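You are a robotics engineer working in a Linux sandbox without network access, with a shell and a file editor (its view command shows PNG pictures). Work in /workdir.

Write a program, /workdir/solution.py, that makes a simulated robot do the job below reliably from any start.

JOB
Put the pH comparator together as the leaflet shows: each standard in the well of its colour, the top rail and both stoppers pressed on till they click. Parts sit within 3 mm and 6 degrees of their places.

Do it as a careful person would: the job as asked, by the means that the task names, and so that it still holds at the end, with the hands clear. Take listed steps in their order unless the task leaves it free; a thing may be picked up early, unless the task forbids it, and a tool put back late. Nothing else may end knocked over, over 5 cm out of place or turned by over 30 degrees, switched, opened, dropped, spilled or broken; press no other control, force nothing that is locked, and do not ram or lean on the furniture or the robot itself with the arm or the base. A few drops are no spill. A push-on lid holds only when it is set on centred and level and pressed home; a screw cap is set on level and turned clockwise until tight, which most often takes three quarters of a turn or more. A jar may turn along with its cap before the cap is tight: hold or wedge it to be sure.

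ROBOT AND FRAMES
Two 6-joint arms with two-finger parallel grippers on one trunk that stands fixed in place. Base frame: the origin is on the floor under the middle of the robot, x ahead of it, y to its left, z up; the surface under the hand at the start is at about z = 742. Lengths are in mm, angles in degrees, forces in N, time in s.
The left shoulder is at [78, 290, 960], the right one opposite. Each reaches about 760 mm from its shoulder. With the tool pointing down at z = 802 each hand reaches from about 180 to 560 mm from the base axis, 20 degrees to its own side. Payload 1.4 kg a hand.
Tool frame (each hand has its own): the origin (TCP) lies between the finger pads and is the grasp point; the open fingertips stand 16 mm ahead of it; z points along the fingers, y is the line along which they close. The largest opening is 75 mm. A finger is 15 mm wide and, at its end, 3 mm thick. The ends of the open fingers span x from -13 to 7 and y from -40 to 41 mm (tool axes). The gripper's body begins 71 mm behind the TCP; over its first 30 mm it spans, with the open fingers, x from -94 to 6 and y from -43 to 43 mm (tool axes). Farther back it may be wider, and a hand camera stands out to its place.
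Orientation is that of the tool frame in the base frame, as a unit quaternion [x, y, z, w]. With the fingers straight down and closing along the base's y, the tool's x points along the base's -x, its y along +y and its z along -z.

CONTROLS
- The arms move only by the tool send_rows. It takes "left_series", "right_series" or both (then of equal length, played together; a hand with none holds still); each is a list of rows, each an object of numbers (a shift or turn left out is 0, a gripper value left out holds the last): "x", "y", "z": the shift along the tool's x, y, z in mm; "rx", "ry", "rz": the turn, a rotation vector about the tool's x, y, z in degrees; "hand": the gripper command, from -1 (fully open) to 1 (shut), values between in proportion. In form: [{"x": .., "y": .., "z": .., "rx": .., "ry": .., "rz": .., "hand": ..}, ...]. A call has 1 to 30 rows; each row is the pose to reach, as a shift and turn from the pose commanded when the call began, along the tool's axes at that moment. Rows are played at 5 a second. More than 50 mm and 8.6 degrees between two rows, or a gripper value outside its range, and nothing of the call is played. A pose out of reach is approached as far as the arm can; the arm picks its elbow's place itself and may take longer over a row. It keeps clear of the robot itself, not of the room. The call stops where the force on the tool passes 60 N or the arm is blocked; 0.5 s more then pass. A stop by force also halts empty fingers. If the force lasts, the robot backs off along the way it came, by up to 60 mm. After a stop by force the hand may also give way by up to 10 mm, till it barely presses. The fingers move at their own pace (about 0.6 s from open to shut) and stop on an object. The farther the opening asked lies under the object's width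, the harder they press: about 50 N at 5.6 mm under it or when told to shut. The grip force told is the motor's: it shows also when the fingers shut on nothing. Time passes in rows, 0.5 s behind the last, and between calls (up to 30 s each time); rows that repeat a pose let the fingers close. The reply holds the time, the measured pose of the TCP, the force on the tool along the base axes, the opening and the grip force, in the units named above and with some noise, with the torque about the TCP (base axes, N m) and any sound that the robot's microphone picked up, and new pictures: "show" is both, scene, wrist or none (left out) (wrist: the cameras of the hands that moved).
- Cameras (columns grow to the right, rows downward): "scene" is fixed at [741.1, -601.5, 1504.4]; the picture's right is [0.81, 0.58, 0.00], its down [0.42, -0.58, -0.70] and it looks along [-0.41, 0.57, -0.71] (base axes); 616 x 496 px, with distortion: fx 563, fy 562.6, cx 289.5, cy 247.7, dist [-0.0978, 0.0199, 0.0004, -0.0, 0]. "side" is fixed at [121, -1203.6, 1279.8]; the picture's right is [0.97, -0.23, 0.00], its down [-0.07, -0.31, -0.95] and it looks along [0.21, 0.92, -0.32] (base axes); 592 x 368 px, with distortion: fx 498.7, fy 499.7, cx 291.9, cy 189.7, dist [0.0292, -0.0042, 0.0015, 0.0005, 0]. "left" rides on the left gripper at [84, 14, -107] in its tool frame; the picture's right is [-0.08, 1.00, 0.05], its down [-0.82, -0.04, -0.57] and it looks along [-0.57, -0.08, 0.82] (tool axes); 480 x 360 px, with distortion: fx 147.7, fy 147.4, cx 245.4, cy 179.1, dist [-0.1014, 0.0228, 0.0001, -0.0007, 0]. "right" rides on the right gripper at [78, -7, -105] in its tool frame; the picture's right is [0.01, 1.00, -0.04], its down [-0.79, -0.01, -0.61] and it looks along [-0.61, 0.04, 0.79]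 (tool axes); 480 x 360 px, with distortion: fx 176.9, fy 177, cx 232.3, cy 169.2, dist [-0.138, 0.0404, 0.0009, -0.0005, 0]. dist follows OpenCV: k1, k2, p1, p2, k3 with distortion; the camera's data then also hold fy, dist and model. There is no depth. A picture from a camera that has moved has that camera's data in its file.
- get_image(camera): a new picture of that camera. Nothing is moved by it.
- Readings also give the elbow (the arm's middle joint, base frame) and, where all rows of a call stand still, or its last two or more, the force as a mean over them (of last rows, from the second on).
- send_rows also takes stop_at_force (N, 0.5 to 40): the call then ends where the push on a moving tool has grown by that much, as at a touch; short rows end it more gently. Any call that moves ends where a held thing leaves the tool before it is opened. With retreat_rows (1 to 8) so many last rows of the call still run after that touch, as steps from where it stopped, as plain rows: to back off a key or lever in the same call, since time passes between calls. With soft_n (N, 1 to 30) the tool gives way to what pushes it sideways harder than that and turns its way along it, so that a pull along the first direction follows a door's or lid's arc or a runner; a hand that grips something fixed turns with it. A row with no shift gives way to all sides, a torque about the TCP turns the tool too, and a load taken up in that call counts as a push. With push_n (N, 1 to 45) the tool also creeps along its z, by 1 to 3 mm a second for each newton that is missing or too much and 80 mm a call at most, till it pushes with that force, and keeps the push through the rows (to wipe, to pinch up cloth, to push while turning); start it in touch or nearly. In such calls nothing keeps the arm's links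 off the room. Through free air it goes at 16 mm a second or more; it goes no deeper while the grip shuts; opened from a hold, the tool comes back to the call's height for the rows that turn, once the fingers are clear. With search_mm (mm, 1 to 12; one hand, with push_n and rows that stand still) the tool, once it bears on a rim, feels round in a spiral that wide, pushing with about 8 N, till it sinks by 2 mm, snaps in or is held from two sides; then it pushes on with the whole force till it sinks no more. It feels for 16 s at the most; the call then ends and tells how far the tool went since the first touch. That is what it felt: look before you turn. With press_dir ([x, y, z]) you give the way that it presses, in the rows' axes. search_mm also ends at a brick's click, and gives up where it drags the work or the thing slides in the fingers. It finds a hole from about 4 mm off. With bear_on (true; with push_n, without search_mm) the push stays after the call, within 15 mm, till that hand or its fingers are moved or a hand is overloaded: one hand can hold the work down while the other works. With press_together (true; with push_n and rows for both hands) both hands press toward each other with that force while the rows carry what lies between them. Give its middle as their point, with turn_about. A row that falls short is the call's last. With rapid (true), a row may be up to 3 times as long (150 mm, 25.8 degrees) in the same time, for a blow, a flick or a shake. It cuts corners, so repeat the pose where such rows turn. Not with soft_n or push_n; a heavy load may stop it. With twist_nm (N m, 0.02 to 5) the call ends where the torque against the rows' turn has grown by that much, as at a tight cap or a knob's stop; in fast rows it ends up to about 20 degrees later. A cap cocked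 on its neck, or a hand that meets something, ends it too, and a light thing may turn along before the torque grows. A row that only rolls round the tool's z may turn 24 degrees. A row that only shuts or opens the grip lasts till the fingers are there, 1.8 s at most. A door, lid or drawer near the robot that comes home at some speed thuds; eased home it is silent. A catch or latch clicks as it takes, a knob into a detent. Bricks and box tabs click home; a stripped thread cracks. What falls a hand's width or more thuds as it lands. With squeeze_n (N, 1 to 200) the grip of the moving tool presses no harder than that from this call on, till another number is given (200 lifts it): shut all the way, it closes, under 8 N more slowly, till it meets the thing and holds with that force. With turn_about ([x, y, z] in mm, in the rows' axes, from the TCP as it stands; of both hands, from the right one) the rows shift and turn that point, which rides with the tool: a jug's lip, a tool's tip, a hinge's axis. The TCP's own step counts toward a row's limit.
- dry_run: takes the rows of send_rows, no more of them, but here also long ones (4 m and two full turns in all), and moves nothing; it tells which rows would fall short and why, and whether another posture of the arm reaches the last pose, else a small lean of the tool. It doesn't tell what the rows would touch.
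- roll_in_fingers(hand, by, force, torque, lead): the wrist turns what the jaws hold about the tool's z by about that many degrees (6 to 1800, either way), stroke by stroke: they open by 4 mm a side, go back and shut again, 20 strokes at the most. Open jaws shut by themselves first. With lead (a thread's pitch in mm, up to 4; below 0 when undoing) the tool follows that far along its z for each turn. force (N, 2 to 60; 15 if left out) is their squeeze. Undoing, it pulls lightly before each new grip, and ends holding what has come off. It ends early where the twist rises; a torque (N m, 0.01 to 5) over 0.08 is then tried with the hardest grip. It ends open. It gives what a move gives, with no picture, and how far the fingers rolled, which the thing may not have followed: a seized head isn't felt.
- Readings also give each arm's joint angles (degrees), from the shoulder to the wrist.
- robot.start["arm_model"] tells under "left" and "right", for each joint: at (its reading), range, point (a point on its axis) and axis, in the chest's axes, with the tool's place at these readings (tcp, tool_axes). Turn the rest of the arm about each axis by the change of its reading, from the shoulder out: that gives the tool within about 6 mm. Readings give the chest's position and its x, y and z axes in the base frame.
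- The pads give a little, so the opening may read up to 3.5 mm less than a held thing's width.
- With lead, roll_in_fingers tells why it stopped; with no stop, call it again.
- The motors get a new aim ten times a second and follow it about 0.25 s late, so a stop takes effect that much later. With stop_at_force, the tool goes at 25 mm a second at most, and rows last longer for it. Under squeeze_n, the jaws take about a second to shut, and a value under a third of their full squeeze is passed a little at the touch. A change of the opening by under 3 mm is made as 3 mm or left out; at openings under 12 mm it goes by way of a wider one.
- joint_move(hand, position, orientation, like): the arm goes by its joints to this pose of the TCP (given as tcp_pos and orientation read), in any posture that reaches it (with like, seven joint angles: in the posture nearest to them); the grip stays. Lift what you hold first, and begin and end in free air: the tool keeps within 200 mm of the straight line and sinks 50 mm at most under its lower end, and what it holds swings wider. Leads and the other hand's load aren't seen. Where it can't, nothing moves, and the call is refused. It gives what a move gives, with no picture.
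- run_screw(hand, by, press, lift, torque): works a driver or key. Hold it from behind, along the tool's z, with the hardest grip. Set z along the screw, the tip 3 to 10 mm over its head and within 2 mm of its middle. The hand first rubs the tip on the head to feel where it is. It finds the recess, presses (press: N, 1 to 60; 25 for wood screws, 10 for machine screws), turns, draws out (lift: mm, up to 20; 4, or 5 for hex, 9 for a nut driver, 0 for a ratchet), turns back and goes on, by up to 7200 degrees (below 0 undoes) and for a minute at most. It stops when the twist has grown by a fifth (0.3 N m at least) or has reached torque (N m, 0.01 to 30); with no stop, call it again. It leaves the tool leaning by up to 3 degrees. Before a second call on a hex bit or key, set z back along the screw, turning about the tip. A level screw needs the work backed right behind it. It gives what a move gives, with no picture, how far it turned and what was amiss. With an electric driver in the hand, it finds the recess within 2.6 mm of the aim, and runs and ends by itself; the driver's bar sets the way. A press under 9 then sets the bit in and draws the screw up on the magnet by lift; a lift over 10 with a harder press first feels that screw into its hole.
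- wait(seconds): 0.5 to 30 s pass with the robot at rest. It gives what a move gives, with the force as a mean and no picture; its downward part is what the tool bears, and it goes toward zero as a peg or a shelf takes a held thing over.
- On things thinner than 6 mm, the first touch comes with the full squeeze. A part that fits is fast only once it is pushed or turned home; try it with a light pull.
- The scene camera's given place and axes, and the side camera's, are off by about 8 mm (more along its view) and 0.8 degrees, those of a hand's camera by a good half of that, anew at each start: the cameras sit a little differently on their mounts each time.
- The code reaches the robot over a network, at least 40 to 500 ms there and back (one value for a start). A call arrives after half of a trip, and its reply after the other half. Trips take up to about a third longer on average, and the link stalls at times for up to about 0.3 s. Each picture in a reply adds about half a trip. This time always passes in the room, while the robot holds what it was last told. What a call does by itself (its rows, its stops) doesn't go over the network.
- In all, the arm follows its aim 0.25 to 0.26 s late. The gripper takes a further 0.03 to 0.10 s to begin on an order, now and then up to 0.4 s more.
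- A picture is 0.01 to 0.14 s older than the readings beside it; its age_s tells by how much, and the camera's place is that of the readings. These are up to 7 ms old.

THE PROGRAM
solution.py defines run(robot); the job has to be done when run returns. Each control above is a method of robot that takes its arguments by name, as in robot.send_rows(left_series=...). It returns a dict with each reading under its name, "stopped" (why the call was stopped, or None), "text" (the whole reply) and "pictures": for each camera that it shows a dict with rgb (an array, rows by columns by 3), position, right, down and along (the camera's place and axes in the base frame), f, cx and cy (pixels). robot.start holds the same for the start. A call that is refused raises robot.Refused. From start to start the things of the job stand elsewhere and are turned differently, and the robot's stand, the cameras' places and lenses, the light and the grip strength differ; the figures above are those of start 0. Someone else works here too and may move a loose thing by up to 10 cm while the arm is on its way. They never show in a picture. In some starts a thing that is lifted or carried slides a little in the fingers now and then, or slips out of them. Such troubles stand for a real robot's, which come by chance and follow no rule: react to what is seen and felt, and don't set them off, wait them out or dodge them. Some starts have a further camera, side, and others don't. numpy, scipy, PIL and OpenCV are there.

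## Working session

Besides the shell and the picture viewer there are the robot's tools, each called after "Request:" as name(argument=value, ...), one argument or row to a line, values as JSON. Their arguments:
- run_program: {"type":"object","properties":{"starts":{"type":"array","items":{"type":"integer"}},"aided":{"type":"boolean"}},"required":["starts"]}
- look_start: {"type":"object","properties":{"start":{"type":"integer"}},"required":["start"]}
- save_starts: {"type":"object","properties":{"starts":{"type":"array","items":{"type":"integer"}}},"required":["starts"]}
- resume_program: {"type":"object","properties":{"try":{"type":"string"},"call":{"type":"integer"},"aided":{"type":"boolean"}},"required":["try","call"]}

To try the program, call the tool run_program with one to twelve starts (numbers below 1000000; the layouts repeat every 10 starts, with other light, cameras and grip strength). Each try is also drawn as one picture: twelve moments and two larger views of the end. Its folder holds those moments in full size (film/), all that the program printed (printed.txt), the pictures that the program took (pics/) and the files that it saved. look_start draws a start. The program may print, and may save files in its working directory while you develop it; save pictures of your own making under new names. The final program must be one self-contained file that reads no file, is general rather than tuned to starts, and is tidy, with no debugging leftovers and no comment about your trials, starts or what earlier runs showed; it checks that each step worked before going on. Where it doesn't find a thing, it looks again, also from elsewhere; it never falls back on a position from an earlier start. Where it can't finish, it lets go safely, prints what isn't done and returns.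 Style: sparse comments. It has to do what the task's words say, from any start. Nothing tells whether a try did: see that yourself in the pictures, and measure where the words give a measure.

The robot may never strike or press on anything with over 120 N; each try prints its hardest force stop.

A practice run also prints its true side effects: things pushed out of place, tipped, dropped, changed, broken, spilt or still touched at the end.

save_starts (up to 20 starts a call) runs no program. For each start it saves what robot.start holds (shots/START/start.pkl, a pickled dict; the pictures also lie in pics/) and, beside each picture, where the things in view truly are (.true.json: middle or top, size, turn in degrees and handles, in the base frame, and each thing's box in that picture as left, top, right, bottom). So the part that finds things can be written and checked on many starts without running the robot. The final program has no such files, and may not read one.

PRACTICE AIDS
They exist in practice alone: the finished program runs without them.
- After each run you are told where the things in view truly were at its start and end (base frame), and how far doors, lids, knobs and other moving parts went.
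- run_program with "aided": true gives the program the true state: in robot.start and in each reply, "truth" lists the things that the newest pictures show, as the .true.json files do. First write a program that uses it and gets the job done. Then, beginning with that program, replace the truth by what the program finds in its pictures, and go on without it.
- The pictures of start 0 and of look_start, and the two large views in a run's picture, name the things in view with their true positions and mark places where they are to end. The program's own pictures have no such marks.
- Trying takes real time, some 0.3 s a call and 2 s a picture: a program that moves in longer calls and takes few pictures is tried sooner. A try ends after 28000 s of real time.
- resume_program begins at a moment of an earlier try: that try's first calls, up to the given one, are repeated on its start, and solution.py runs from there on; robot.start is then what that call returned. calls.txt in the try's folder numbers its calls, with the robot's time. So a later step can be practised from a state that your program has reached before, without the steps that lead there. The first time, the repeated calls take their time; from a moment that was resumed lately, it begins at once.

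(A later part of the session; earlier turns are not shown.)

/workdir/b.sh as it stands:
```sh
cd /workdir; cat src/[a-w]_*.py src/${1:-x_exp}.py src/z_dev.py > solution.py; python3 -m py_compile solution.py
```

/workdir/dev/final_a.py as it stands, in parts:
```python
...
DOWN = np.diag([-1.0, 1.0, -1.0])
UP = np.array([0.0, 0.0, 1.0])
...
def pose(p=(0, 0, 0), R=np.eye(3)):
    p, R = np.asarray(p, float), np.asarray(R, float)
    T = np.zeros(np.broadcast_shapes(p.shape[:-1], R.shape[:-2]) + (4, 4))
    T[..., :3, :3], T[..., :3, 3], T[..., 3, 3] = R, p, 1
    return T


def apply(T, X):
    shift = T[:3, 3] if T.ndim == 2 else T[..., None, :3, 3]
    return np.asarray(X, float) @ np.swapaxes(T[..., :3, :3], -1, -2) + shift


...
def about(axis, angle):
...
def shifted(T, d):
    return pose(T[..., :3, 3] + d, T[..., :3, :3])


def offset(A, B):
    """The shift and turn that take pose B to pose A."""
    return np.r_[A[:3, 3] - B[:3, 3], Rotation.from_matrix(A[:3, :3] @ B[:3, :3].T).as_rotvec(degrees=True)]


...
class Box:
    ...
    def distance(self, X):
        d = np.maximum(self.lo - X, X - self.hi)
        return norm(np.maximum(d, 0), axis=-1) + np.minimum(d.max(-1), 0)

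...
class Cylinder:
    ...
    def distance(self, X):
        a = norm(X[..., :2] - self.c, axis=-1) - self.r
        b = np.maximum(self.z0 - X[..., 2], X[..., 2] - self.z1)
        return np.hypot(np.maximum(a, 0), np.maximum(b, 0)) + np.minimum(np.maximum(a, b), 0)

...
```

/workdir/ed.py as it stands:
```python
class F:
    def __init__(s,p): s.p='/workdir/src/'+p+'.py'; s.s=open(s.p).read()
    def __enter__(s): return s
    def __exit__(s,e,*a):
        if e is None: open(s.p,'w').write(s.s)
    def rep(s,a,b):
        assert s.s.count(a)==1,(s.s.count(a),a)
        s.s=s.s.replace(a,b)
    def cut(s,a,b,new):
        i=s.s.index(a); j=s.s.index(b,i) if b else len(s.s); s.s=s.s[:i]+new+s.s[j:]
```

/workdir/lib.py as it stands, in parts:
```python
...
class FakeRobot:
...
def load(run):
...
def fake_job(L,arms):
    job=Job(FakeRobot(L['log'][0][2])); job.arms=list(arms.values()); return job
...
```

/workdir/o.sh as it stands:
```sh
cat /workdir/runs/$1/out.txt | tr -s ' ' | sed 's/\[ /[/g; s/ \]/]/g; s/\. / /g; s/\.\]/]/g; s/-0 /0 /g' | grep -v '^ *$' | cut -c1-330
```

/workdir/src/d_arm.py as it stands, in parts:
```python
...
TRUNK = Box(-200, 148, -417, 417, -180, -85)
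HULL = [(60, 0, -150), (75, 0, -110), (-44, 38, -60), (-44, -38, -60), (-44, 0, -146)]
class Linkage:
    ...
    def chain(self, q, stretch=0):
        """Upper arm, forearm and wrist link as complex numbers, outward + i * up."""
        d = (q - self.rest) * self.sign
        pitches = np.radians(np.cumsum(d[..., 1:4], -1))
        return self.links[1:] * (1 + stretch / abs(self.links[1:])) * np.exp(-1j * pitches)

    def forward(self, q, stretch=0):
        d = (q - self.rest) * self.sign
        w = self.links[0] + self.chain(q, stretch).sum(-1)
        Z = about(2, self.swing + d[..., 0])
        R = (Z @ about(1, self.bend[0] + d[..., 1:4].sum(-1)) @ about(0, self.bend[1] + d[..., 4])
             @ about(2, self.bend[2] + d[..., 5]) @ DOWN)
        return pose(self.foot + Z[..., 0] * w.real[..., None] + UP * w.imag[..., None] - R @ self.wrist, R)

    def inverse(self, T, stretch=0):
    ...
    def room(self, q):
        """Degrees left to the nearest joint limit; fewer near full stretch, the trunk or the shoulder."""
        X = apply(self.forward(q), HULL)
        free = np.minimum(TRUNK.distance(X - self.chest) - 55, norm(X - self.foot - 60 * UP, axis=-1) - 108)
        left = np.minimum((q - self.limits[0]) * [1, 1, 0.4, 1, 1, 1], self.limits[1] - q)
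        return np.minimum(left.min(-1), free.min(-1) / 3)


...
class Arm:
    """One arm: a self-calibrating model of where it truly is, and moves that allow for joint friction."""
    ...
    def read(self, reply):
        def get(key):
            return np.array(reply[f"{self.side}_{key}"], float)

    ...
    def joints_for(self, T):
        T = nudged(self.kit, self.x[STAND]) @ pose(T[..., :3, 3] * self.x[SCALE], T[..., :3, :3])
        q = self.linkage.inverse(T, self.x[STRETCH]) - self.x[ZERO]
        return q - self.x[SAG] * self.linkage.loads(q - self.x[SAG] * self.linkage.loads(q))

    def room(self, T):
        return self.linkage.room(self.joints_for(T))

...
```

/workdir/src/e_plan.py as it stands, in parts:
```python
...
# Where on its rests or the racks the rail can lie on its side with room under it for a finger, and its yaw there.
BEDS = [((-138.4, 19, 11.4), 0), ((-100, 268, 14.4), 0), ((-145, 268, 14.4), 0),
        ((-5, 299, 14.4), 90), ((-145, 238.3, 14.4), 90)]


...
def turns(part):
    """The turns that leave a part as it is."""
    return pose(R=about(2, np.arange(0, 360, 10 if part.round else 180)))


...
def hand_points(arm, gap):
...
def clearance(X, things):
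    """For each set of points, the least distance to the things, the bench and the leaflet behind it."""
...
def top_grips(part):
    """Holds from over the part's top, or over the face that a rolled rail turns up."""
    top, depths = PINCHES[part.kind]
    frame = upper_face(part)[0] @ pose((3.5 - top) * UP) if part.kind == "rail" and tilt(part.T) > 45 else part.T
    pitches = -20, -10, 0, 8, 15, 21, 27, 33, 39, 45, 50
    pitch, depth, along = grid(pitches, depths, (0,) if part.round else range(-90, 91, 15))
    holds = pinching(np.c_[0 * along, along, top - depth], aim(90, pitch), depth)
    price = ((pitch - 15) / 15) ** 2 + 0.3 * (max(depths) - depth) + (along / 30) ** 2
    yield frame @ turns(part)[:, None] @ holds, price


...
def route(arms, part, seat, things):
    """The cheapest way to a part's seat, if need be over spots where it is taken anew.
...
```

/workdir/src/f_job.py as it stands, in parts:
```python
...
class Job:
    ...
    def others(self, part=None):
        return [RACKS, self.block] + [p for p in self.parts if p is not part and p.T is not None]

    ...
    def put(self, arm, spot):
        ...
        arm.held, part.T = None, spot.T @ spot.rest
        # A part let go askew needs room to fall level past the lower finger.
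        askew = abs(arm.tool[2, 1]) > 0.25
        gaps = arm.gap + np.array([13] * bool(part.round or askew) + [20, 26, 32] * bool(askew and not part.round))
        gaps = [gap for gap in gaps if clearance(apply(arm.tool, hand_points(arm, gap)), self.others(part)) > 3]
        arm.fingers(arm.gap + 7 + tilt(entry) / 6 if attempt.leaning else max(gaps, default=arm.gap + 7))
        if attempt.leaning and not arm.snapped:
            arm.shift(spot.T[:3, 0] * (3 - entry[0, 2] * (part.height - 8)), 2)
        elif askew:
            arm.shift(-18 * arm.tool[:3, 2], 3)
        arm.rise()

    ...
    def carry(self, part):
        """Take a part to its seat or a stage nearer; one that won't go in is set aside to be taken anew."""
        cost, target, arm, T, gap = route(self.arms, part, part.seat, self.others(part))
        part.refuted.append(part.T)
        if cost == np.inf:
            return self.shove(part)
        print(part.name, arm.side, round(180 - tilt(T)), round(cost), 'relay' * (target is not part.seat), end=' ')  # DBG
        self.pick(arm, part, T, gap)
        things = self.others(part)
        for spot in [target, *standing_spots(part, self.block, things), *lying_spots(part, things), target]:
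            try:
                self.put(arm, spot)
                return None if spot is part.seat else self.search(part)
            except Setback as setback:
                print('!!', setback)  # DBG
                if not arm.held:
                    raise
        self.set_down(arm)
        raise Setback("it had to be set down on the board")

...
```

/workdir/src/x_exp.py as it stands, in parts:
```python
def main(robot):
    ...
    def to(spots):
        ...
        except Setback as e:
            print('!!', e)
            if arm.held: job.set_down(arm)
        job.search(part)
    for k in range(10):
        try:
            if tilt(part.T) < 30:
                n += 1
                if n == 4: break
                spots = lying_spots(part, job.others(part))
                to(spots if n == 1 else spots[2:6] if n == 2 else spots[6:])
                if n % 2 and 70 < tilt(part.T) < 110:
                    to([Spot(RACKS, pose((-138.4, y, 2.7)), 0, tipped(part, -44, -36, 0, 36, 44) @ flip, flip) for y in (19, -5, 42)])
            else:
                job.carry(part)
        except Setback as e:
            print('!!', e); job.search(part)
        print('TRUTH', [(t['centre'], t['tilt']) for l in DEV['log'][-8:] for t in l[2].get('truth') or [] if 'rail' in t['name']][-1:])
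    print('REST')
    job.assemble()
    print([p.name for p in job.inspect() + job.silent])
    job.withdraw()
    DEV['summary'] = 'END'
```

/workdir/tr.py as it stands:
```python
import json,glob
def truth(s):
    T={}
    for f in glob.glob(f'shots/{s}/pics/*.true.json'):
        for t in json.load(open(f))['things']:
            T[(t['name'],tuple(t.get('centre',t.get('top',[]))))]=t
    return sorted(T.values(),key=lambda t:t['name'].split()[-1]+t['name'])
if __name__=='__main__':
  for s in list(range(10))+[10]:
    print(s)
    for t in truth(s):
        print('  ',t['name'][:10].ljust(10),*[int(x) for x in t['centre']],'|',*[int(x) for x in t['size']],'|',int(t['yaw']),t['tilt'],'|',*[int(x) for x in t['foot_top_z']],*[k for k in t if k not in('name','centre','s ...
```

View /workdir/runs/043_start0/film.png

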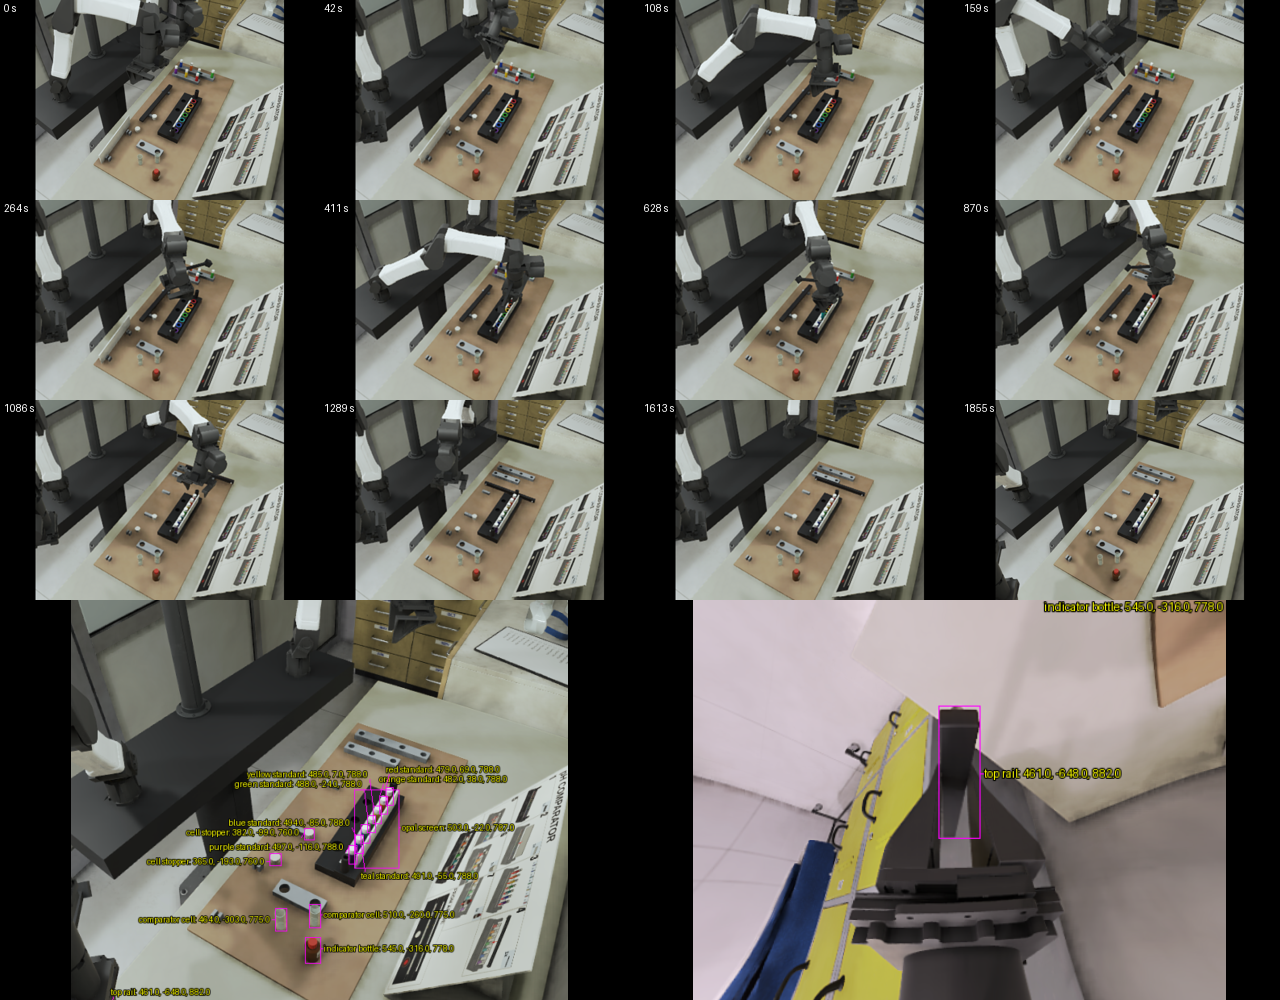

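```bash
cd /workdir && export OMP_NUM_THREADS=1 OPENBLAS_NUM_THREADS=1 && cat > t.py <<'E'
from lib import *
def pts(lk,q):
    d=(q-lk.rest)*lk.sign; w=lk.links[0]+np.cumsum(lk.chain(q),-1); Z=about(2,lk.swing+d[...,0])
    P=lk.foot+Z[...,None,:,0]*w.real[...,None]+UP*w.imag[...,None]
    return np.concatenate([TRUNK.distance(P-lk.chest)[...,1:],TRUNK.distance(apply(lk.forward(q),HULL)-lk.chest)],-1)
for r in('043_start0','042_start6','043_start4','043_start8','037_start48','037_start46','036_start44'):
    L=pickle.load(open(f'runs/{r}/log.pkl','rb')); n=0; R=FakeRobot(L['log'][0][2]); arms={s:Arm(R,s) for s in('left','right')}
    for i,(nm,k,o) in enumerate(L['log']):
        if 'out of reach' in o.get('text',''):
            n+=1
            if n<4:
                side='left' if 'left_series' in k or k.get('hand')=='left' else 'right'
                a=arms[side]; a.read(o)
                print(r,i,pts(a.linkage,a.q).round(),a.linkage.room(a.q).round(1), a.q.round())
    Q=np.array([pts(arms[m['side']].linkage,m['q']) for m in L['moves']]); C=np.concatenate([pts(arms[m['side']].linkage,m['cmd']) for m in L['moves']])
    print('  ok read',Q.min(0).round(),'cmd',C.min(0).round())
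print(a.linkage.wrist,a.linkage.links)
E
python3 t.py
```

```text
043_start0 580 [ 46.  56. 117. 154. 117. 153.  71.] 5.3 [ 71.  53. 108. -44. 121. -58.]
043_start0 583 [ 49.  85. 147. 184. 146. 182. 101.] 10.8 [ 51.  44. 148. -77. 104. -68.]
  ok read [ 43.  40.  88.  97. 108.  94.  54.] cmd [ 38.  41.  84.  94. 105.  87.  52.]
042_start6 122 [ 47.  49.  69. 107. 162. 131.  68.] 4.3 [ 70.  50. 115. -31. 145. -43.]
042_start6 154 [ 61.  48.  68. 105. 160. 129.  66.] 3.6 [ 70.  46. 116. -28. 145. -43.]
042_start6 186 [ 61.  47.  68. 105. 159. 127.  65.] 3.4 [ 70.  46. 116. -28. 144. -42.]
  ok read [ 47.  48.  67. 104. 125. 119.  66.] cmd [ 43.  48.  56.  94. 129. 122.  66.]
043_start4 367 [ 49.  68. 155. 184.  98. 134.  77.] 7.5 [ 68.  52. 114. -59.  96. -66.]
  ok read [58. 68. 95. 77. 83. 73. 76.] cmd [55. 69. 91. 74. 77. 70. 76.]
  ok read [203. 169.  74.  64. 101. 103. 156.] cmd [198. 170.  69.  61. 101. 108. 158.]
  ok read [201. 168. 112. 109. 103.  98. 156.] cmd [197. 169. 110. 102. 102.  98. 156.]
  ok read [178. 147.  86.  84.  96. 110. 140.] cmd [166. 138.  82.  80.  90. 107. 133.]
  ok read [162. 140.  88.  76.  83.  72. 129.] cmd [156. 138.  81.  71.  78.  70. 126.]
[ -43.94   -0.03 -166.36] [ 19.99 +40.9j   27.68+262.5j  252.15  +8.j    -0.16 -73.93j]
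```

```bash
cd /workdir && export OMP_NUM_THREADS=1 OPENBLAS_NUM_THREADS=1 && sh o.sh 043_start8 | sed -n '/EXPERIMENT/,$p' | head -24 | cut -c1-200; cat > t.py <<'E'
from lib import *
L,V,arms=load('runs/043_start8'); job=fake_job(L,arms)
part=job.parts[8]
ks=[k for k,v in enumerate(V) if v.held=='top rail' and not V[k-1].held]
for k in ks[2:4]:
    v0,v=V[k-1],V[k]
    job.block.T=v.block
    for p in job.parts: p.T=v0.parts.get(p.name)
    for a in job.arms: a.x=[w for w in V[:k-1] if w.side==a.side][-1].x
    things=job.others(part)
    cost,spot,arm,T,gap=route(job.arms,part,part.seat,things)
    print('plan',cost,spot.T[:3,3],arm.side,offset(inv(T)@part.T,v.grip), offset(v.grip@inv(inv(T)@part.T),pose()))
    for g,x in((inv(T)@part.T,arm.x),(v.grip,v.x)):
        arm.x=x
        P=spot.T@spot.entries@inv(g)
        print(arm.room(P).round(1),arm.room(shifted(P,spot.over*UP)).round(1),clearance(apply(P,hand_points(arm,2*(5.75+3))),things).round(1))
E
python3 t.py
```

```text
EXPERIMENT
LAY 18 [-5 299 14.4]
0.8 check [0 0 -0.1] 0.54 0.71 2.3 0.5 gap 17.8 off [0.3 -0.4 -0]
 lean 72 4.6 1.4 
 in hand [0.3 0.3 0.8 -0.2 0.1 -0.3] 0.43 0.51 2.2 0.7 at [0.3 0.4 2.2 -0.2 0.4 2.2] then [1.1 0.2 -1 0.4 0.2 -0.2] 0 [0.2 -0.9 0.4] 
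 released, block [-0.2 -0.6 -0.2]
found [-4 299 23] 90 -268
LAY 26 [-138.4 42 2.7]
1.6 check [0 -0.1 -0.2] 0.54 0.7 1.4 1.2 gap 10.4 off [-0.9 0.5 -0]
!! it can't be lined up with its place
found [-169 194 10] 90 -268
TRUTH [([315.0, 137.0, 751.0], 90)]
top rail right 15 47 relay 2.6 2.8 1.4 check [0 0 -0.2] 0.42 0.72 1.2 gap 10.2 off [-0.3 -1.3 0.6]
!! it can't be lined up with its place
!! it can't be lined up with its place
!! it can't be lined up with its place
!! it can't be lined up with its place
 lean 90 2.6 1.3 
 in hand [0.2 -0.3 0.7 -0.8 -0.8 0.4] 0.6 0.68 0.9 at [-0.6 0 2.1 -0.1 0 1.4] then [-0.5 1.3 2.4 0.2 1.4 0.2] 0 [0.5 0.9 4.6] 
 released, block [-0.4 -0.4 -0.3]
found [-134 22 21] 90 -180
TRUTH [([345.0, -34.0, 763.0], 90)]
top rail right 8 45 relay 1.8 check [0.3 -0.1 -0.1] 0.57 0.7 1.9 0.5 gap 10.4 off [0.1 0.2 0.7]
!! it can't be lined up with its place
plan 45.07897386658207 [-138.4   42.     2.7] right [-0.03  0.   -0.75 -0.    0.06  0.  ] [ 0.05  0.    0.75  0.   -0.06 -0.  ]
[ -76.6  -79.4  -24.   -29.8  -28.9 -100.4  -94.5  -63.4  -31.9  -25.4] [ -84.7  -85.2  -17.6  -29.6  -28.7 -105.6  -99.8  -69.5  -39.1  -32.9] [-150.6 -129.4  -20.6    9.7   14.2 -150.6 -129.4  -20.6    3.5   14.2]
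[ -76.5  -79.4  -23.9  -29.9  -29.  -100.4  -94.4  -63.4  -31.9  -25.5] [ -84.7  -85.2  -17.6  -29.7  -28.8 -105.6  -99.8  -69.5  -39.2  -33. ] [-151.1 -129.8  -20.6   10.1   14.7 -151.1 -129.8  -20.6    3.    14.7]
plan 45.16131778006999 [-138.4   42.     2.7] right [-0.71  0.    0.68 -0.   -0.02  0.  ] [ 0.71  0.   -0.68  0.    0.02  0.  ]
[ -76.6  -79.4  -24.   -29.8  -29.  -100.4  -94.5  -63.4  -31.8  -25.4] [ -84.7  -85.2  -17.7  -29.6  -28.7 -105.6  -99.8  -69.5  -39.1  -32.9] [-150.6 -129.4  -20.6    9.7   14.2 -150.6 -129.4  -20.6    3.4   14.2]
[ -76.7  -79.5  -24.2  -29.7  -28.8 -100.5  -94.5  -63.4  -31.8  -25.3] [ -84.7  -85.2  -17.9  -29.4  -28.6 -105.7  -99.9  -69.5  -39.   -32.8] [-150.2 -129.1  -20.6    9.1   13.8 -150.2 -129.1  -20.6    4.1   13.8]
```

```bash
cd /workdir && export OMP_NUM_THREADS=1 OPENBLAS_NUM_THREADS=1 && cat > e.py <<'E'
from ed import F
with F('e_plan') as f:
    f.rep('''    yield frame @ turns(part)[:, None] @ holds, price
''','''    # A rail on its side is held in another way from its other end.
    for table in np.split(frame @ turns(part)[:, None] @ holds, 1 if abs(frame[:3, 2] @ part.T[:3, 2]) > 0.5 else 2):
        yield table, price
''')
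with F('d_arm') as f:
    f.rep('''    def forward(self, q, stretch=0):
        d = (q - self.rest) * self.sign
        w = self.links[0] + self.chain(q, stretch).sum(-1)
        Z = about(2, self.swing + d[..., 0])
        R = (Z @ about(1, self.bend[0] + d[..., 1:4].sum(-1)) @ about(0, self.bend[1] + d[..., 4])
             @ about(2, self.bend[2] + d[..., 5]) @ DOWN)
        return pose(self.foot + Z[..., 0] * w.real[..., None] + UP * w.imag[..., None] - R @ self.wrist, R)
''','''    def ends(self, q, stretch=0):
        """Where the upper arm, the forearm and the wrist link end."""
        w = (self.links[0] + self.chain(q, stretch).cumsum(-1))[..., None]
        out = about(2, self.swing + ((q - self.rest) * self.sign)[..., :1])[..., 0]
        return self.foot + out * w.real + UP * w.imag

    def forward(self, q, stretch=0):
        d = (q - self.rest) * self.sign
        R = (about(2, self.swing + d[..., 0]) @ about(1, self.bend[0] + d[..., 1:4].sum(-1))
             @ about(0, self.bend[1] + d[..., 4]) @ about(2, self.bend[2] + d[..., 5]) @ DOWN)
        return pose(self.ends(q, stretch)[..., 2, :] - R @ self.wrist, R)
''')
    f.rep('''        X = apply(self.forward(q), HULL)
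        free = np.minimum(TRUNK.distance(X - self.chest) - 55, norm(X - self.foot - 60 * UP, axis=-1) - 108)
        left = np.minimum((q - self.limits[0]) * [1, 1, 0.4, 1, 1, 1], self.limits[1] - q)
        return np.minimum(left.min(-1), free.min(-1) / 3)
''','''        hand = apply(self.forward(q), HULL)
        trunk = TRUNK.distance(np.concatenate([hand, self.ends(q)], -2) - self.chest) - 55
        shoulder = norm(hand - self.foot - 60 * UP, axis=-1) - 108
        left = np.minimum((q - self.limits[0]) * [1, 1, 0.4, 1, 1, 1], self.limits[1] - q)
        return np.concatenate([left, trunk / 3, shoulder / 3], -1).min(-1)
''')
with F('f_job') as f:
    f.rep('''                print('!!', setback)  # DBG
                if not arm.held:
''','''                print('!!', setback)  # DBG
                arm.shunned.append(arm.joints_for(T))
                if not arm.held:
''')
E
cp -r src dev/src_ctx9a; python3 e.py; cat > t.py <<'E'
from lib import *
import time
D=pickle.load(open('v/railstate.pkl','rb'))
G={}
for f in sorted(glob.glob('dev/src_ctx9a/[a-w]_*.py')): exec(open(f).read(),G)
R=FakeRobot(D[0][0]); a=Arm(R,'left').linkage; b=G['Arm'](R,'left').linkage
q=a.rest+np.random.randn(3,500,6)*20
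print(abs(a.forward(q,np.ones(3))-b.forward(q,np.ones(3))).max(),abs(a.forward(q[0,0])-b.forward(q[0,0])).max(),(a.room(q)!=b.room(q)).mean(),(abs(a.room(q)-b.room(q))>1e-6).mean(),a.room(q[0,0]),b.room(q[0,0]))
E
python3 t.py; sed -i 's/^BEDS=.*$//' t1.py; python3 t1.py 0 > v/o0.txt & python3 t1.py 1 > v/o1.txt; wait; cat v/o0.txt v/o1.txt
```

```text
0.0 0.0 0.0 0.0 -6.709886380412357 -6.709886380412357
0 3a:18/inf/24(y-42,t108,v1) 3b:18/inf/25(y-41,t108,v1) 4b:19/inf/26(y42,t108,v1)
2 0b:18/inf/22(y15,t108,v1) 1b:20/inf/22(y-3,t115,v1) 2b:17/inf/22(y-3,t108,v1) 3a:29/inf/40(y-38,t115,v1) 3b:26/inf/23(y38,t115,v1) 4a:20/inf/23(y50,t108,v1) 4b:19/inf/22(y-48,t108,v1)
4 3a:18/inf/23(y-42,t108,v1) 3b:19/inf/26(y-41,t108,v1) 4b:20/inf/28(y42,t108,v1)
6 3a:18/inf/24(y-42,t108,v1) 3b:19/inf/23(y-41,t108,v1) 4a:40/inf/29(y-69,t108,v1) 4b:20/inf/24(y44,t108,v1)
8 1b:25/inf/29(y-1,t115,v1) 3a:18/inf/26(y-42,t108,v1) 3b:20/inf/28(y-41,t108,v1) 4a:23/inf/29(y45,t115,v1) 4b:20/inf/30(y44,t108,v1)
1 0b:17/inf/22(y1,t108,v1) 1b:24/inf/22(y64,t115,v1) 2b:22/inf/22(y-64,t108,v1) 3a:20/inf/inf(y-40,t108,v1) 3b:21/inf/22(y-40,t115,v1) 4a:19/inf/27(y50,t108,v1) 4b:18/inf/22(y49,t108,v1)
3 0b:17/inf/22(y3,t108,v1) 1b:22/inf/22(y3,t115,v1) 2b:20/inf/22(y-4,t108,v1) 3a:20/inf/inf(y-40,t108,v1) 3b:23/inf/22(y-39,t115,v1) 4a:19/inf/29(y50,t108,v1) 4b:19/inf/22(y-49,t108,v1)
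5 0b:21/inf/22(y1,t115,v1) 1b:21/inf/22(y-1,t115,v1) 3a:18/inf/26(y-41,t108,v1) 3b:22/inf/22(y-40,t115,v1) 4a:24/inf/24(y45,t115,v1) 4b:19/inf/22(y-46,t108,v1)
7 0b:20/inf/22(y17,t108,v1) 1b:20/inf/22(y-3,t115,v1) 2b:17/inf/22(y-3,t108,v1) 3a:24/inf/34(y-38,t108,v1) 3b:20/inf/22(y41,t108,v1) 4a:21/inf/23(y64,t108,v1) 4b:19/inf/22(y-48,t108,v1)
9 0b:18/inf/22(y15,t108,v1) 1b:19/inf/26(y-3,t115,v1) 2b:16/inf/23(y-3,t108,v1) 3b:24/inf/25(y39,t115,v1) 4a:27/inf/23(y52,t115,v1) 4b:19/inf/22(y-48,t108,v1)
```

```bash
cd /workdir && cat > e.py <<'E'
from ed import F
with F('e_plan') as f:
    f.rep('''BEDS = [((-138.4, 19, 11.4), 0), ((-100, 268, 14.4), 0), ((-145, 268, 14.4), 0),
        ((-5, 299, 14.4), 90), ((-145, 238.3, 14.4), 90)]
''','''BEDS = [((-138.4, 19, 11.4), 0), ((-145, 268, 14.4), 0), ((-5, 299, 14.4), 90), ((-145, 238.3, 14.4), 90)]
''')
with F('f_job') as f:
    f.rep('''        elif askew:
            arm.shift''','''        elif askew:
            arm.shunned.append(arm.q)
            arm.shift''')
with F('x_exp') as f:
    f.rep('to(spots if n == 1 else spots[2:6] if n == 2 else spots[6:])','to(spots if n == 1 else spots[6:])')
    f.rep('if n == 4: break','if n == 3: break\n                for arm in job.arms: arm.shunned = []')
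    f.rep('if n % 2 and 70','if 70')
    f.rep('''for y in (19, -5, 42)])
''','''for y in (19, -5, 42)])
                for arm in job.arms: arm.shunned = []
''')
E
python3 e.py; sh b.sh x_exp
```

```text
(no output)
```

Request:
run_program(
  starts=[8,4,0,9],
  aided=true,
)

```text
start 8: the program ran to its end; ended at 2056 s after 662 calls; force stops 0; side effects: none; picture: runs/044_start8/film.png
truly, at the start (base frame, mm): green standard middle [327.0, 181.0, 770.0], turned -56.0 degrees; purple standard middle [384.0, 240.0, 770.0], turned -79.0 degrees; orange standard middle [381.0, 202.0, 770.0], turned 115.0 degrees; blue standard middle [495.0, 237.0, 770.0], turned -127.0 degrees; red standard middle [440.0, 238.0, 770.0], turned 7.0 degrees; teal standard middle [329.0, 241.0, 770.0], turned 31.0 degrees; yellow standard middle [438.0, 178.0, 770.0], turned 2.0 degrees; opal screen middle [316.0, -298.0, 769.0], turned 89.0 degrees; comparator cell middle [522.0, -360.0, 766.0], turned 114.0 degrees; comparator cell middle [352.0, -267.0, 766.0], turned 4.0 degrees; indicator bottle middle [378.0, -491.0, 761.0], turned -137.0 degrees; top rail middle [340.0, -37.0, 755.0], turned 89.0 degrees; cell stopper middle [414.0, -346.0, 751.0], turned -151.0 degrees; cell stopper middle [307.0, -48.0, 751.0], turned 30.0 degrees; comparator block middle [461.0, -59.0, 775.0], turned -91.0 degrees; brown work board middle [437.0, -58.0, 746.0], turned -91.0 degrees
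truly, at the end (base frame, mm): green standard middle [477.0, -60.0, 778.0], turned -125.0 degrees; purple standard middle [475.0, -148.0, 778.0], turned -140.0 degrees; orange standard middle [479.0, -1.0, 778.0], turned 146.0 degrees; blue standard middle [476.0, -119.0, 778.0], turned -127.0 degrees; red standard middle [480.0, 29.0, 778.0], turned 27.0 degrees; teal standard middle [477.0, -89.0, 778.0], turned 92.0 degrees; yellow standard middle [478.0, -30.0, 778.0], turned 21.0 degrees; opal screen middle [492.0, -61.0, 777.0], turned 89.0 degrees; comparator cell middle [522.0, -360.0, 766.0], turned 114.0 degrees; comparator cell middle [353.0, -267.0, 766.0], turned 4.0 degrees; indicator bottle middle [378.0, -491.0, 761.0], turned -137.0 degrees; top rail middle [555.0, -78.0, 783.0], turned -166.0 degrees; cell stopper middle [414.0, -346.0, 751.0], turned -151.0 degrees; cell stopper middle [307.0, -48.0, 751.0], turned 30.0 degrees; comparator block middle [461.0, -59.0, 775.0], turned -91.0 degrees; brown work board middle [437.0, -58.0, 746.0], turned -91.0 degrees
551, in search
    raise Trouble(f"the {part.name} is nowhere to be seen")
<run_path>.Trouble: the top rail is nowhere to be seen

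 cpu 542 pics 179

start 4: the program ran to its end; ended at 1130 s after 392 calls; force stops 0; side effects: pc rail is still touched; picture: runs/044_start4/film.png
truly, at the start (base frame, mm): green standard middle [379.0, 254.0, 768.0], turned 15.0 degrees; purple standard middle [419.0, 327.0, 768.0], turned -93.0 degrees; orange standard middle [323.0, 240.0, 768.0], turned 67.0 degrees; blue standard middle [364.0, 314.0, 768.0], turned 87.0 degrees; red standard middle [251.0, 262.0, 768.0], turned 76.0 degrees; teal standard middle [268.0, 226.0, 768.0], turned 75.0 degrees; yellow standard middle [308.0, 300.0, 768.0], turned 163.0 degrees; opal screen middle [403.0, -250.0, 767.0], turned 100.0 degrees; comparator cell middle [369.0, -128.0, 763.0], turned 130.0 degrees; comparator cell middle [532.0, -214.0, 763.0], turned 61.0 degrees; indicator bottle middle [591.0, -258.0, 766.0], turned -95.0 degrees; top rail middle [308.0, 72.0, 751.0], turned -68.0 degrees; cell stopper middle [408.0, -385.0, 740.0], turned -42.0 degrees; cell stopper middle [308.0, -151.0, 740.0], turned -133.0 degrees; brown work board middle [442.0, 20.0, 743.0], turned -76.0 degrees; comparator block middle [466.0, 26.0, 772.0], turned -76.0 degrees
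truly, at the end (base frame, mm): green standard middle [482.0, 29.0, 775.0], turned 45.0 degrees; purple standard middle [504.0, -60.0, 775.0], turned -92.0 degrees; orange standard middle [467.0, 89.0, 775.0], turned 137.0 degrees; blue standard middle [496.0, -30.0, 775.0], turned 77.0 degrees; red standard middle [459.0, 118.0, 775.0], turned 165.0 degrees; teal standard middle [489.0, 0.0, 775.0], turned 4.0 degrees; yellow standard middle [474.0, 59.0, 775.0], turned 122.0 degrees; opal screen middle [497.0, 32.0, 774.0], turned 104.0 degrees; comparator cell middle [369.0, -128.0, 763.0], turned 130.0 degrees; comparator cell middle [532.0, -214.0, 763.0], turned 61.0 degrees; indicator bottle middle [591.0, -258.0, 766.0], turned -95.0 degrees; top rail middle [254.0, 233.0, 763.0], turned 18.0 degrees; cell stopper middle [408.0, -385.0, 740.0], turned -42.0 degrees; cell stopper middle [308.0, -151.0, 740.0], turned -133.0 degrees; brown work board middle [442.0, 20.0, 743.0], turned -76.0 degrees; comparator block middle [466.0, 25.0, 772.0], turned -76.0 degrees
e 1450, in view_from
    raise Trouble("no hand gets to where it can look")
<run_path>.Trouble: no hand gets to where it can look

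 cpu 181 pics 87

start 0: the program ran to its end; ended at 2408 s after 805 calls; force stops 0; side effects: none; picture: runs/044_start0/film.png
truly, at the start (base frame, mm): green standard middle [468.0, 286.0, 780.0], turned -167.0 degrees; purple standard middle [301.0, 206.0, 780.0], turned 159.0 degrees; orange standard middle [352.0, 274.0, 780.0], turned -172.0 degrees; blue standard middle [295.0, 268.0, 780.0], turned -149.0 degrees; red standard middle [417.0, 218.0, 780.0], turned 113.0 degrees; teal standard middle [407.0, 254.0, 780.0], turned 72.0 degrees; yellow standard middle [359.0, 212.0, 780.0], turned 149.0 degrees; opal screen middle [332.0, -287.0, 779.0], turned -81.0 degrees; comparator cell middle [510.0, -260.0, 775.0], turned -117.0 degrees; comparator cell middle [464.0, -303.0, 775.0], turned -138.0 degrees; indicator bottle middle [545.0, -316.0, 778.0], turned 158.0 degrees; top rail middle [342.0, -24.0, 764.0], turned -86.0 degrees; cell stopper middle [365.0, -193.0, 760.0], turned -65.0 degrees; cell stopper middle [382.0, -99.0, 760.0], turned 8.0 degrees; brown work board middle [446.0, -28.0, 755.0], turned -84.0 degrees; comparator block middle [472.0, -25.0, 785.0], turned -84.0 degrees
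truly, at the end (base frame, mm): green standard middle [489.0, -24.0, 788.0], turned -163.0 degrees; purple standard middle [498.0, -117.0, 788.0], turned 89.0 degrees; orange standard middle [483.0, 37.0, 788.0], turned -133.0 degrees; blue standard middle [495.0, -86.0, 788.0], turned 141.0 degrees; red standard middle [480.0, 68.0, 788.0], turned 152.0 degrees; teal standard middle [492.0, -55.0, 788.0], turned 92.0 degrees; yellow standard middle [486.0, 6.0, 788.0], turned -162.0 degrees; opal screen middle [505.0, -24.0, 787.0], turned 96.0 degrees; comparator cell middle [447.0, -13.0, 783.0], turned -97.0 degrees; comparator cell middle [441.0, 49.0, 783.0], turned -98.0 degrees; indicator bottle middle [455.0, -97.0, 786.0], turned 168.0 degrees; top rail middle [489.0, -25.0, 821.0], turned -84.0 degrees; cell stopper middle [447.0, -13.0, 810.0], turned -66.0 degrees; cell stopper middle [441.0, 49.0, 810.0], turned 27.0 degrees
END cpu 674 pics 214

start 9: the program ran to its end; ended at 2393 s after 886 calls; force stops 0; side effects: none; picture: runs/044_start9/film.png
truly, at the start (base frame, mm): green standard middle [478.0, 34.0, 772.0], turned -117.0 degrees; purple standard middle [596.0, 16.0, 772.0], turned -5.0 degrees; orange standard middle [537.0, 25.0, 772.0], turned -94.0 degrees; blue standard middle [462.0, 88.0, 772.0], turned 154.0 degrees; red standard middle [603.0, 107.0, 772.0], turned 154.0 degrees; teal standard middle [665.0, 70.0, 772.0], turned -161.0 degrees; yellow standard middle [547.0, 89.0, 772.0], turned 173.0 degrees; opal screen middle [397.0, -474.0, 771.0], turned 81.0 degrees; comparator cell middle [465.0, -402.0, 767.0], turned -130.0 degrees; comparator cell middle [384.0, -369.0, 767.0], turned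 -36.0 degrees; indicator bottle middle [458.0, -519.0, 770.0], turned -126.0 degrees; top rail middle [447.0, -191.0, 755.0], turned 76.0 degrees; cell stopper middle [392.0, -250.0, 751.0], turned -67.0 degrees; cell stopper middle [438.0, -483.0, 751.0], turned -135.0 degrees; brown work board middle [561.0, -236.0, 746.0], turned -99.0 degrees; comparator block middle [586.0, -240.0, 777.0], turned -99.0 degrees
truly, at the end (base frame, mm): green standard middle [596.0, -242.0, 780.0], turned -168.0 degrees; purple standard middle [580.0, -337.0, 780.0], turned -55.0 degrees; orange standard middle [607.0, -179.0, 780.0], turned -135.0 degrees; blue standard middle [586.0, -305.0, 780.0], turned 104.0 degrees; red standard middle [613.0, -148.0, 780.0], turned 113.0 degrees; teal standard middle [591.0, -274.0, 780.0], turned 132.0 degrees; yellow standard middle [602.0, -211.0, 780.0], turned 133.0 degrees; opal screen middle [612.0, -245.0, 779.0], turned -100.0 degrees; comparator cell middle [557.0, -220.0, 775.0], turned -121.0 degrees; comparator cell middle [568.0, -157.0, 775.0], turned 4.0 degrees; indicator bottle middle [542.0, -306.0, 778.0], turned -98.0 degrees; top rail middle [596.0, -243.0, 814.0], turned 80.0 degrees; cell stopper middle [568.0, -157.0, 803.0], turned -33.0 degrees; cell stopper middle [557.0, -220.0, 803.0], turned -86.0 degrees
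END cpu 602 pics 197
```

```bash
cd /workdir && for s in 8 4 0 9; do echo "=== $s"; sh o.sh 044_start$s | sed -n '/EXPERIMENT/,$p' | grep -oE '(LAY|TRUTH|found|!!|top rail|REST|<<|lean [0-9]+|[a-z]+ hand:).*' | cut -c1-75 | sed -E 's/(lean [0-9]+).*/\1/; s/(relay).*/\1/' | head -70 | tr '\n' '|'; echo; done
```

```text
=== 8
LAY 18 [-5 299 14.4]|lean 72|found [-3 301 24] 90 -268|LAY 26 [-138.4 -5 2.7]|lean 144|found [-134 -8 22] 180 0|TRUTH [([344.0, -64.0, 764.0], 180)]|top rail left 21 77 relay|lean 108|found [-3 307 24] 90 -90|TRUTH [([482.0, 245.0, 766.0], 90)]|top rail left 45 46 relay|lean 36|found [-137 -6 13] 0 0|TRUTH [([341.0, -61.0, 755.0], 0)]|LAY 20 [-145 238.3 14.4]|lean 72|top rail is nowhere to be seen|
=== 4
LAY 18 [-5 299 14.4]|!! it isn't where it was|found [-164 82 11] 90 -176|TRUTH [([300.0, 70.0, 748.0], 90)]|top rail left 33 43 relay|lean 36|found [-139 17 14] 0 0|TRUTH [([340.0, 12.0, 751.0], 0)]|LAY 21 [-145 238.3 14.4]|lean 72|!! right hand: out of reach|right hand: out of reach|right hand: out of reach|right hand: out of reach|right hand: out of reach|
=== 0
LAY 18 [-5 299 14.4]|lean 72|found [-5 297 24] 90 -270|LAY 24 [-138.4 -5 2.7]|lean 144|found [-139 -4 22] 179 0|TRUTH [([345.0, -42.0, 773.0], 180)]|top rail left 16 74 relay|lean 108|found [-3 310 24] 90 -92|TRUTH [([452.0, 296.0, 775.0], 90)]|top rail left 39 44 relay|lean 36|found [-138 -5 13] 0 0|TRUTH [([345.0, -43.0, 764.0], 0)]|LAY 20 [-145 238.3 14.4]|lean 72|found [-141 245 15] 0 -263|TRUTH [([317.0, 215.0, 767.0], 0)]|REST|top rail left 10 23 2.3 0.3 check [0 -0.1 -0.1] 0.51 0.51 1.0 gap 18.6 off |lean 18|<< 660 send_rows heard: snap >>|lean 0|lean 0|lean 0|<< 741 send_rows heard: snap >>|lean 0|<< 773 send_rows heard: snap >>|lean 0|
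=== 9
LAY 17 [-145 268 14.4]|lean 72|!! right hand: the part slipped out|found [-56 267 23] 180 -184|TRUTH [([589.0, 47.0, 768.0], 180)]|top rail right 39 83 relay|lean 115|found [-150 269 23] 90 7|TRUTH [([490.0, 66.0, 767.0], 90)]|top rail left 15 45 relay|lean 36|found [-136 41 13] 1 1|TRUTH [([467.0, -177.0, 755.0], 0)]|LAY 19 [-145 238.3 14.4]|lean 72|found [-143 269 9] 180 87|TRUTH [([498.0, 65.0, 752.0], 180)]|top rail left 8 78 relay|lean 108|found [-126 21 21] 180 0|TRUTH [([474.0, -200.0, 765.0], 180)]|top rail right 15 74 relay|lean 108|!! right hand: the part slipped out|!! right hand: the part slipped out|found [-102 172 23] 177 9|TRUTH [([526.0, -45.0, 763.0], 175)]|top rail right 18 75 relay|lean 108|found [-148 269 23] 90 1|TRUTH [([492.0, 65.0, 767.0], 90)]|top rail left 15 45 relay|lean 36|found [-134 41 13] 0 1|TRUTH [([469.0, -177.0, 755.0], 0)]|REST|top rail right 10 11 1.0 check [-0.2 0 -0.2] 0.68 0.65 0.9 gap 19.2 off [-0|lean 0|<< 744 send_rows heard: snap >>|lean 0|lean 0|lean 0|<< 823 send_rows heard: snap >>|lean 0|<< 858 send_rows heard: snap >>|lean 0|
```

```bash
cd /workdir && export OMP_NUM_THREADS=1 OPENBLAS_NUM_THREADS=1 && cat > t.py <<'E'
from lib import *
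def pts(lk,q):
    return np.concatenate([TRUNK.distance(lk.ends(q)-lk.chest)[...,1:],TRUNK.distance(apply(lk.forward(q),HULL)-lk.chest)],-1)
for r in('044_start4',):
    L=pickle.load(open(f'runs/{r}/log.pkl','rb')); n=0; R=FakeRobot(L['log'][0][2]); arms={s:Arm(R,s) for s in('left','right')}
    for i,(nm,k,o) in enumerate(L['log']):
        if 'out of reach' in o.get('text',''):
            n+=1
            if n<7:
                side='left' if 'left_series' in k or k.get('hand')=='left' else 'right'
                a=arms[side]; a.read(o)
                print(r,i,[l[60:] for l in o['text'].split('\n') if 'reach' in l],pts(a.linkage,a.q).round(),a.linkage.room(a.q).round(1), a.q.round(),a.linkage.ends(a.q).round().tolist())
L,V,arms=load('runs/044_start8')
k=[k for k,v in enumerate(V) if v.held=='top rail'][-1]
v=V[k]; print(v.side,v.tool,v.i)
for m in L['moves']:
    if v.i<m['i']<v.i+12: print(m['i'],m['tool'][:3,3],L['log'][m['i']][2][m['side']+'_finger_gap'])
E
python3 t.py;  sh o.sh 044_start8 | sed -n '/LAY 20/,$p' | head -8 | cut -c1-200
```

```text
044_start4 387 ["ow 1 (row 1: the arm would meet the robot's body; short by 4.0 mm and 1.0 degrees)"] [ 92. 124. 201. 192.  68.  64. 112.] 3.0 [  59.   59.  110.  -46.   28. -111.] [[187.0, -89.0, 1095.0], [240.0, -0.0, 865.0], [272.0, 53.0, 824.0]]
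044_start4 389 ["ow 1 (row 1: the arm would meet the robot's body; short by 28.0 mm and 5.0 degrees)"] [ 92. 124. 201. 191.  68.  63. 112.] 2.8 [  59.   59.  110.  -46.   28. -112.] [[187.0, -89.0, 1095.0], [240.0, -0.0, 865.0], [272.0, 53.0, 824.0]]
044_start4 390 ["ow 1 (row 1: the arm would meet the robot's body; short by 27.0 mm and 4.0 degrees)"] [ 92. 124. 201. 191.  68.  63. 112.] 2.8 [  59.   59.  110.  -46.   28. -112.] [[187.0, -89.0, 1095.0], [240.0, -0.0, 865.0], [272.0, 53.0, 824.0]]
044_start4 391 ["ow 1 (row 1: the arm would meet the robot's body; short by 27.0 mm and 4.0 degrees)"] [ 92. 124. 201. 191.  68.  63. 112.] 2.8 [  59.   59.  110.  -46.   28. -112.] [[187.0, -89.0, 1095.0], [240.0, -0.0, 865.0], [272.0, 53.0, 824.0]]
044_start4 392 ["ow 1 (row 1: the arm would meet the robot's body; short by 27.0 mm and 4.0 degrees)"] [ 92. 124. 201. 191.  68.  63. 112.] 2.8 [  59.   59.  110.  -46.   28. -112.] [[187.0, -89.0, 1095.0], [240.0, -0.0, 865.0], [272.0, 53.0, 824.0]]
right [[   0.99   -0.     -0.13 -185.34]
 [   0.12   -0.32    0.94  227.11]
 [  -0.04   -0.95   -0.31   41.48]
 [   0.      0.      0.      1.  ]] 502
503 [-188.46  225.1    28.67] 17.8
504 [-187.5   226.34   28.72] 17.8
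505 [-186.18  228.41   28.12] 17.8
506 [-186.67  227.68   27.57] 17.8
507 [-186.09  229.08   27.53] 17.8
509 [-182.81  214.39   34.08] 24.9
510 [-182.1   215.74  125.99] 25.1
513 [-84.22 219.07 118.41] 75.0
LAY 20 [-145 238.3 14.4]
1.3 check [0.1 0 0] 0.72 0.7 1.9 0.8 gap 17.8 off [-0.4 -0.7 0.2]
 lean 72 11.7 4.2 1.9 
 in hand [0 -0.5 0 -1.8 0.2 0.2] 0.57 0.45 2.9 1.5 at [-0.8 0.1 0.7 -1.4 0.1 1.7] then [2.7 -1.3 1.3 1.2 -1.3 0.3] 0 [-1.7 -1.8 2.8] 
 released, block [0.3 -0.6 0]
Traceback (most recent call last):
 File "solution.py", line 1984, in run
 main(Spy())
```

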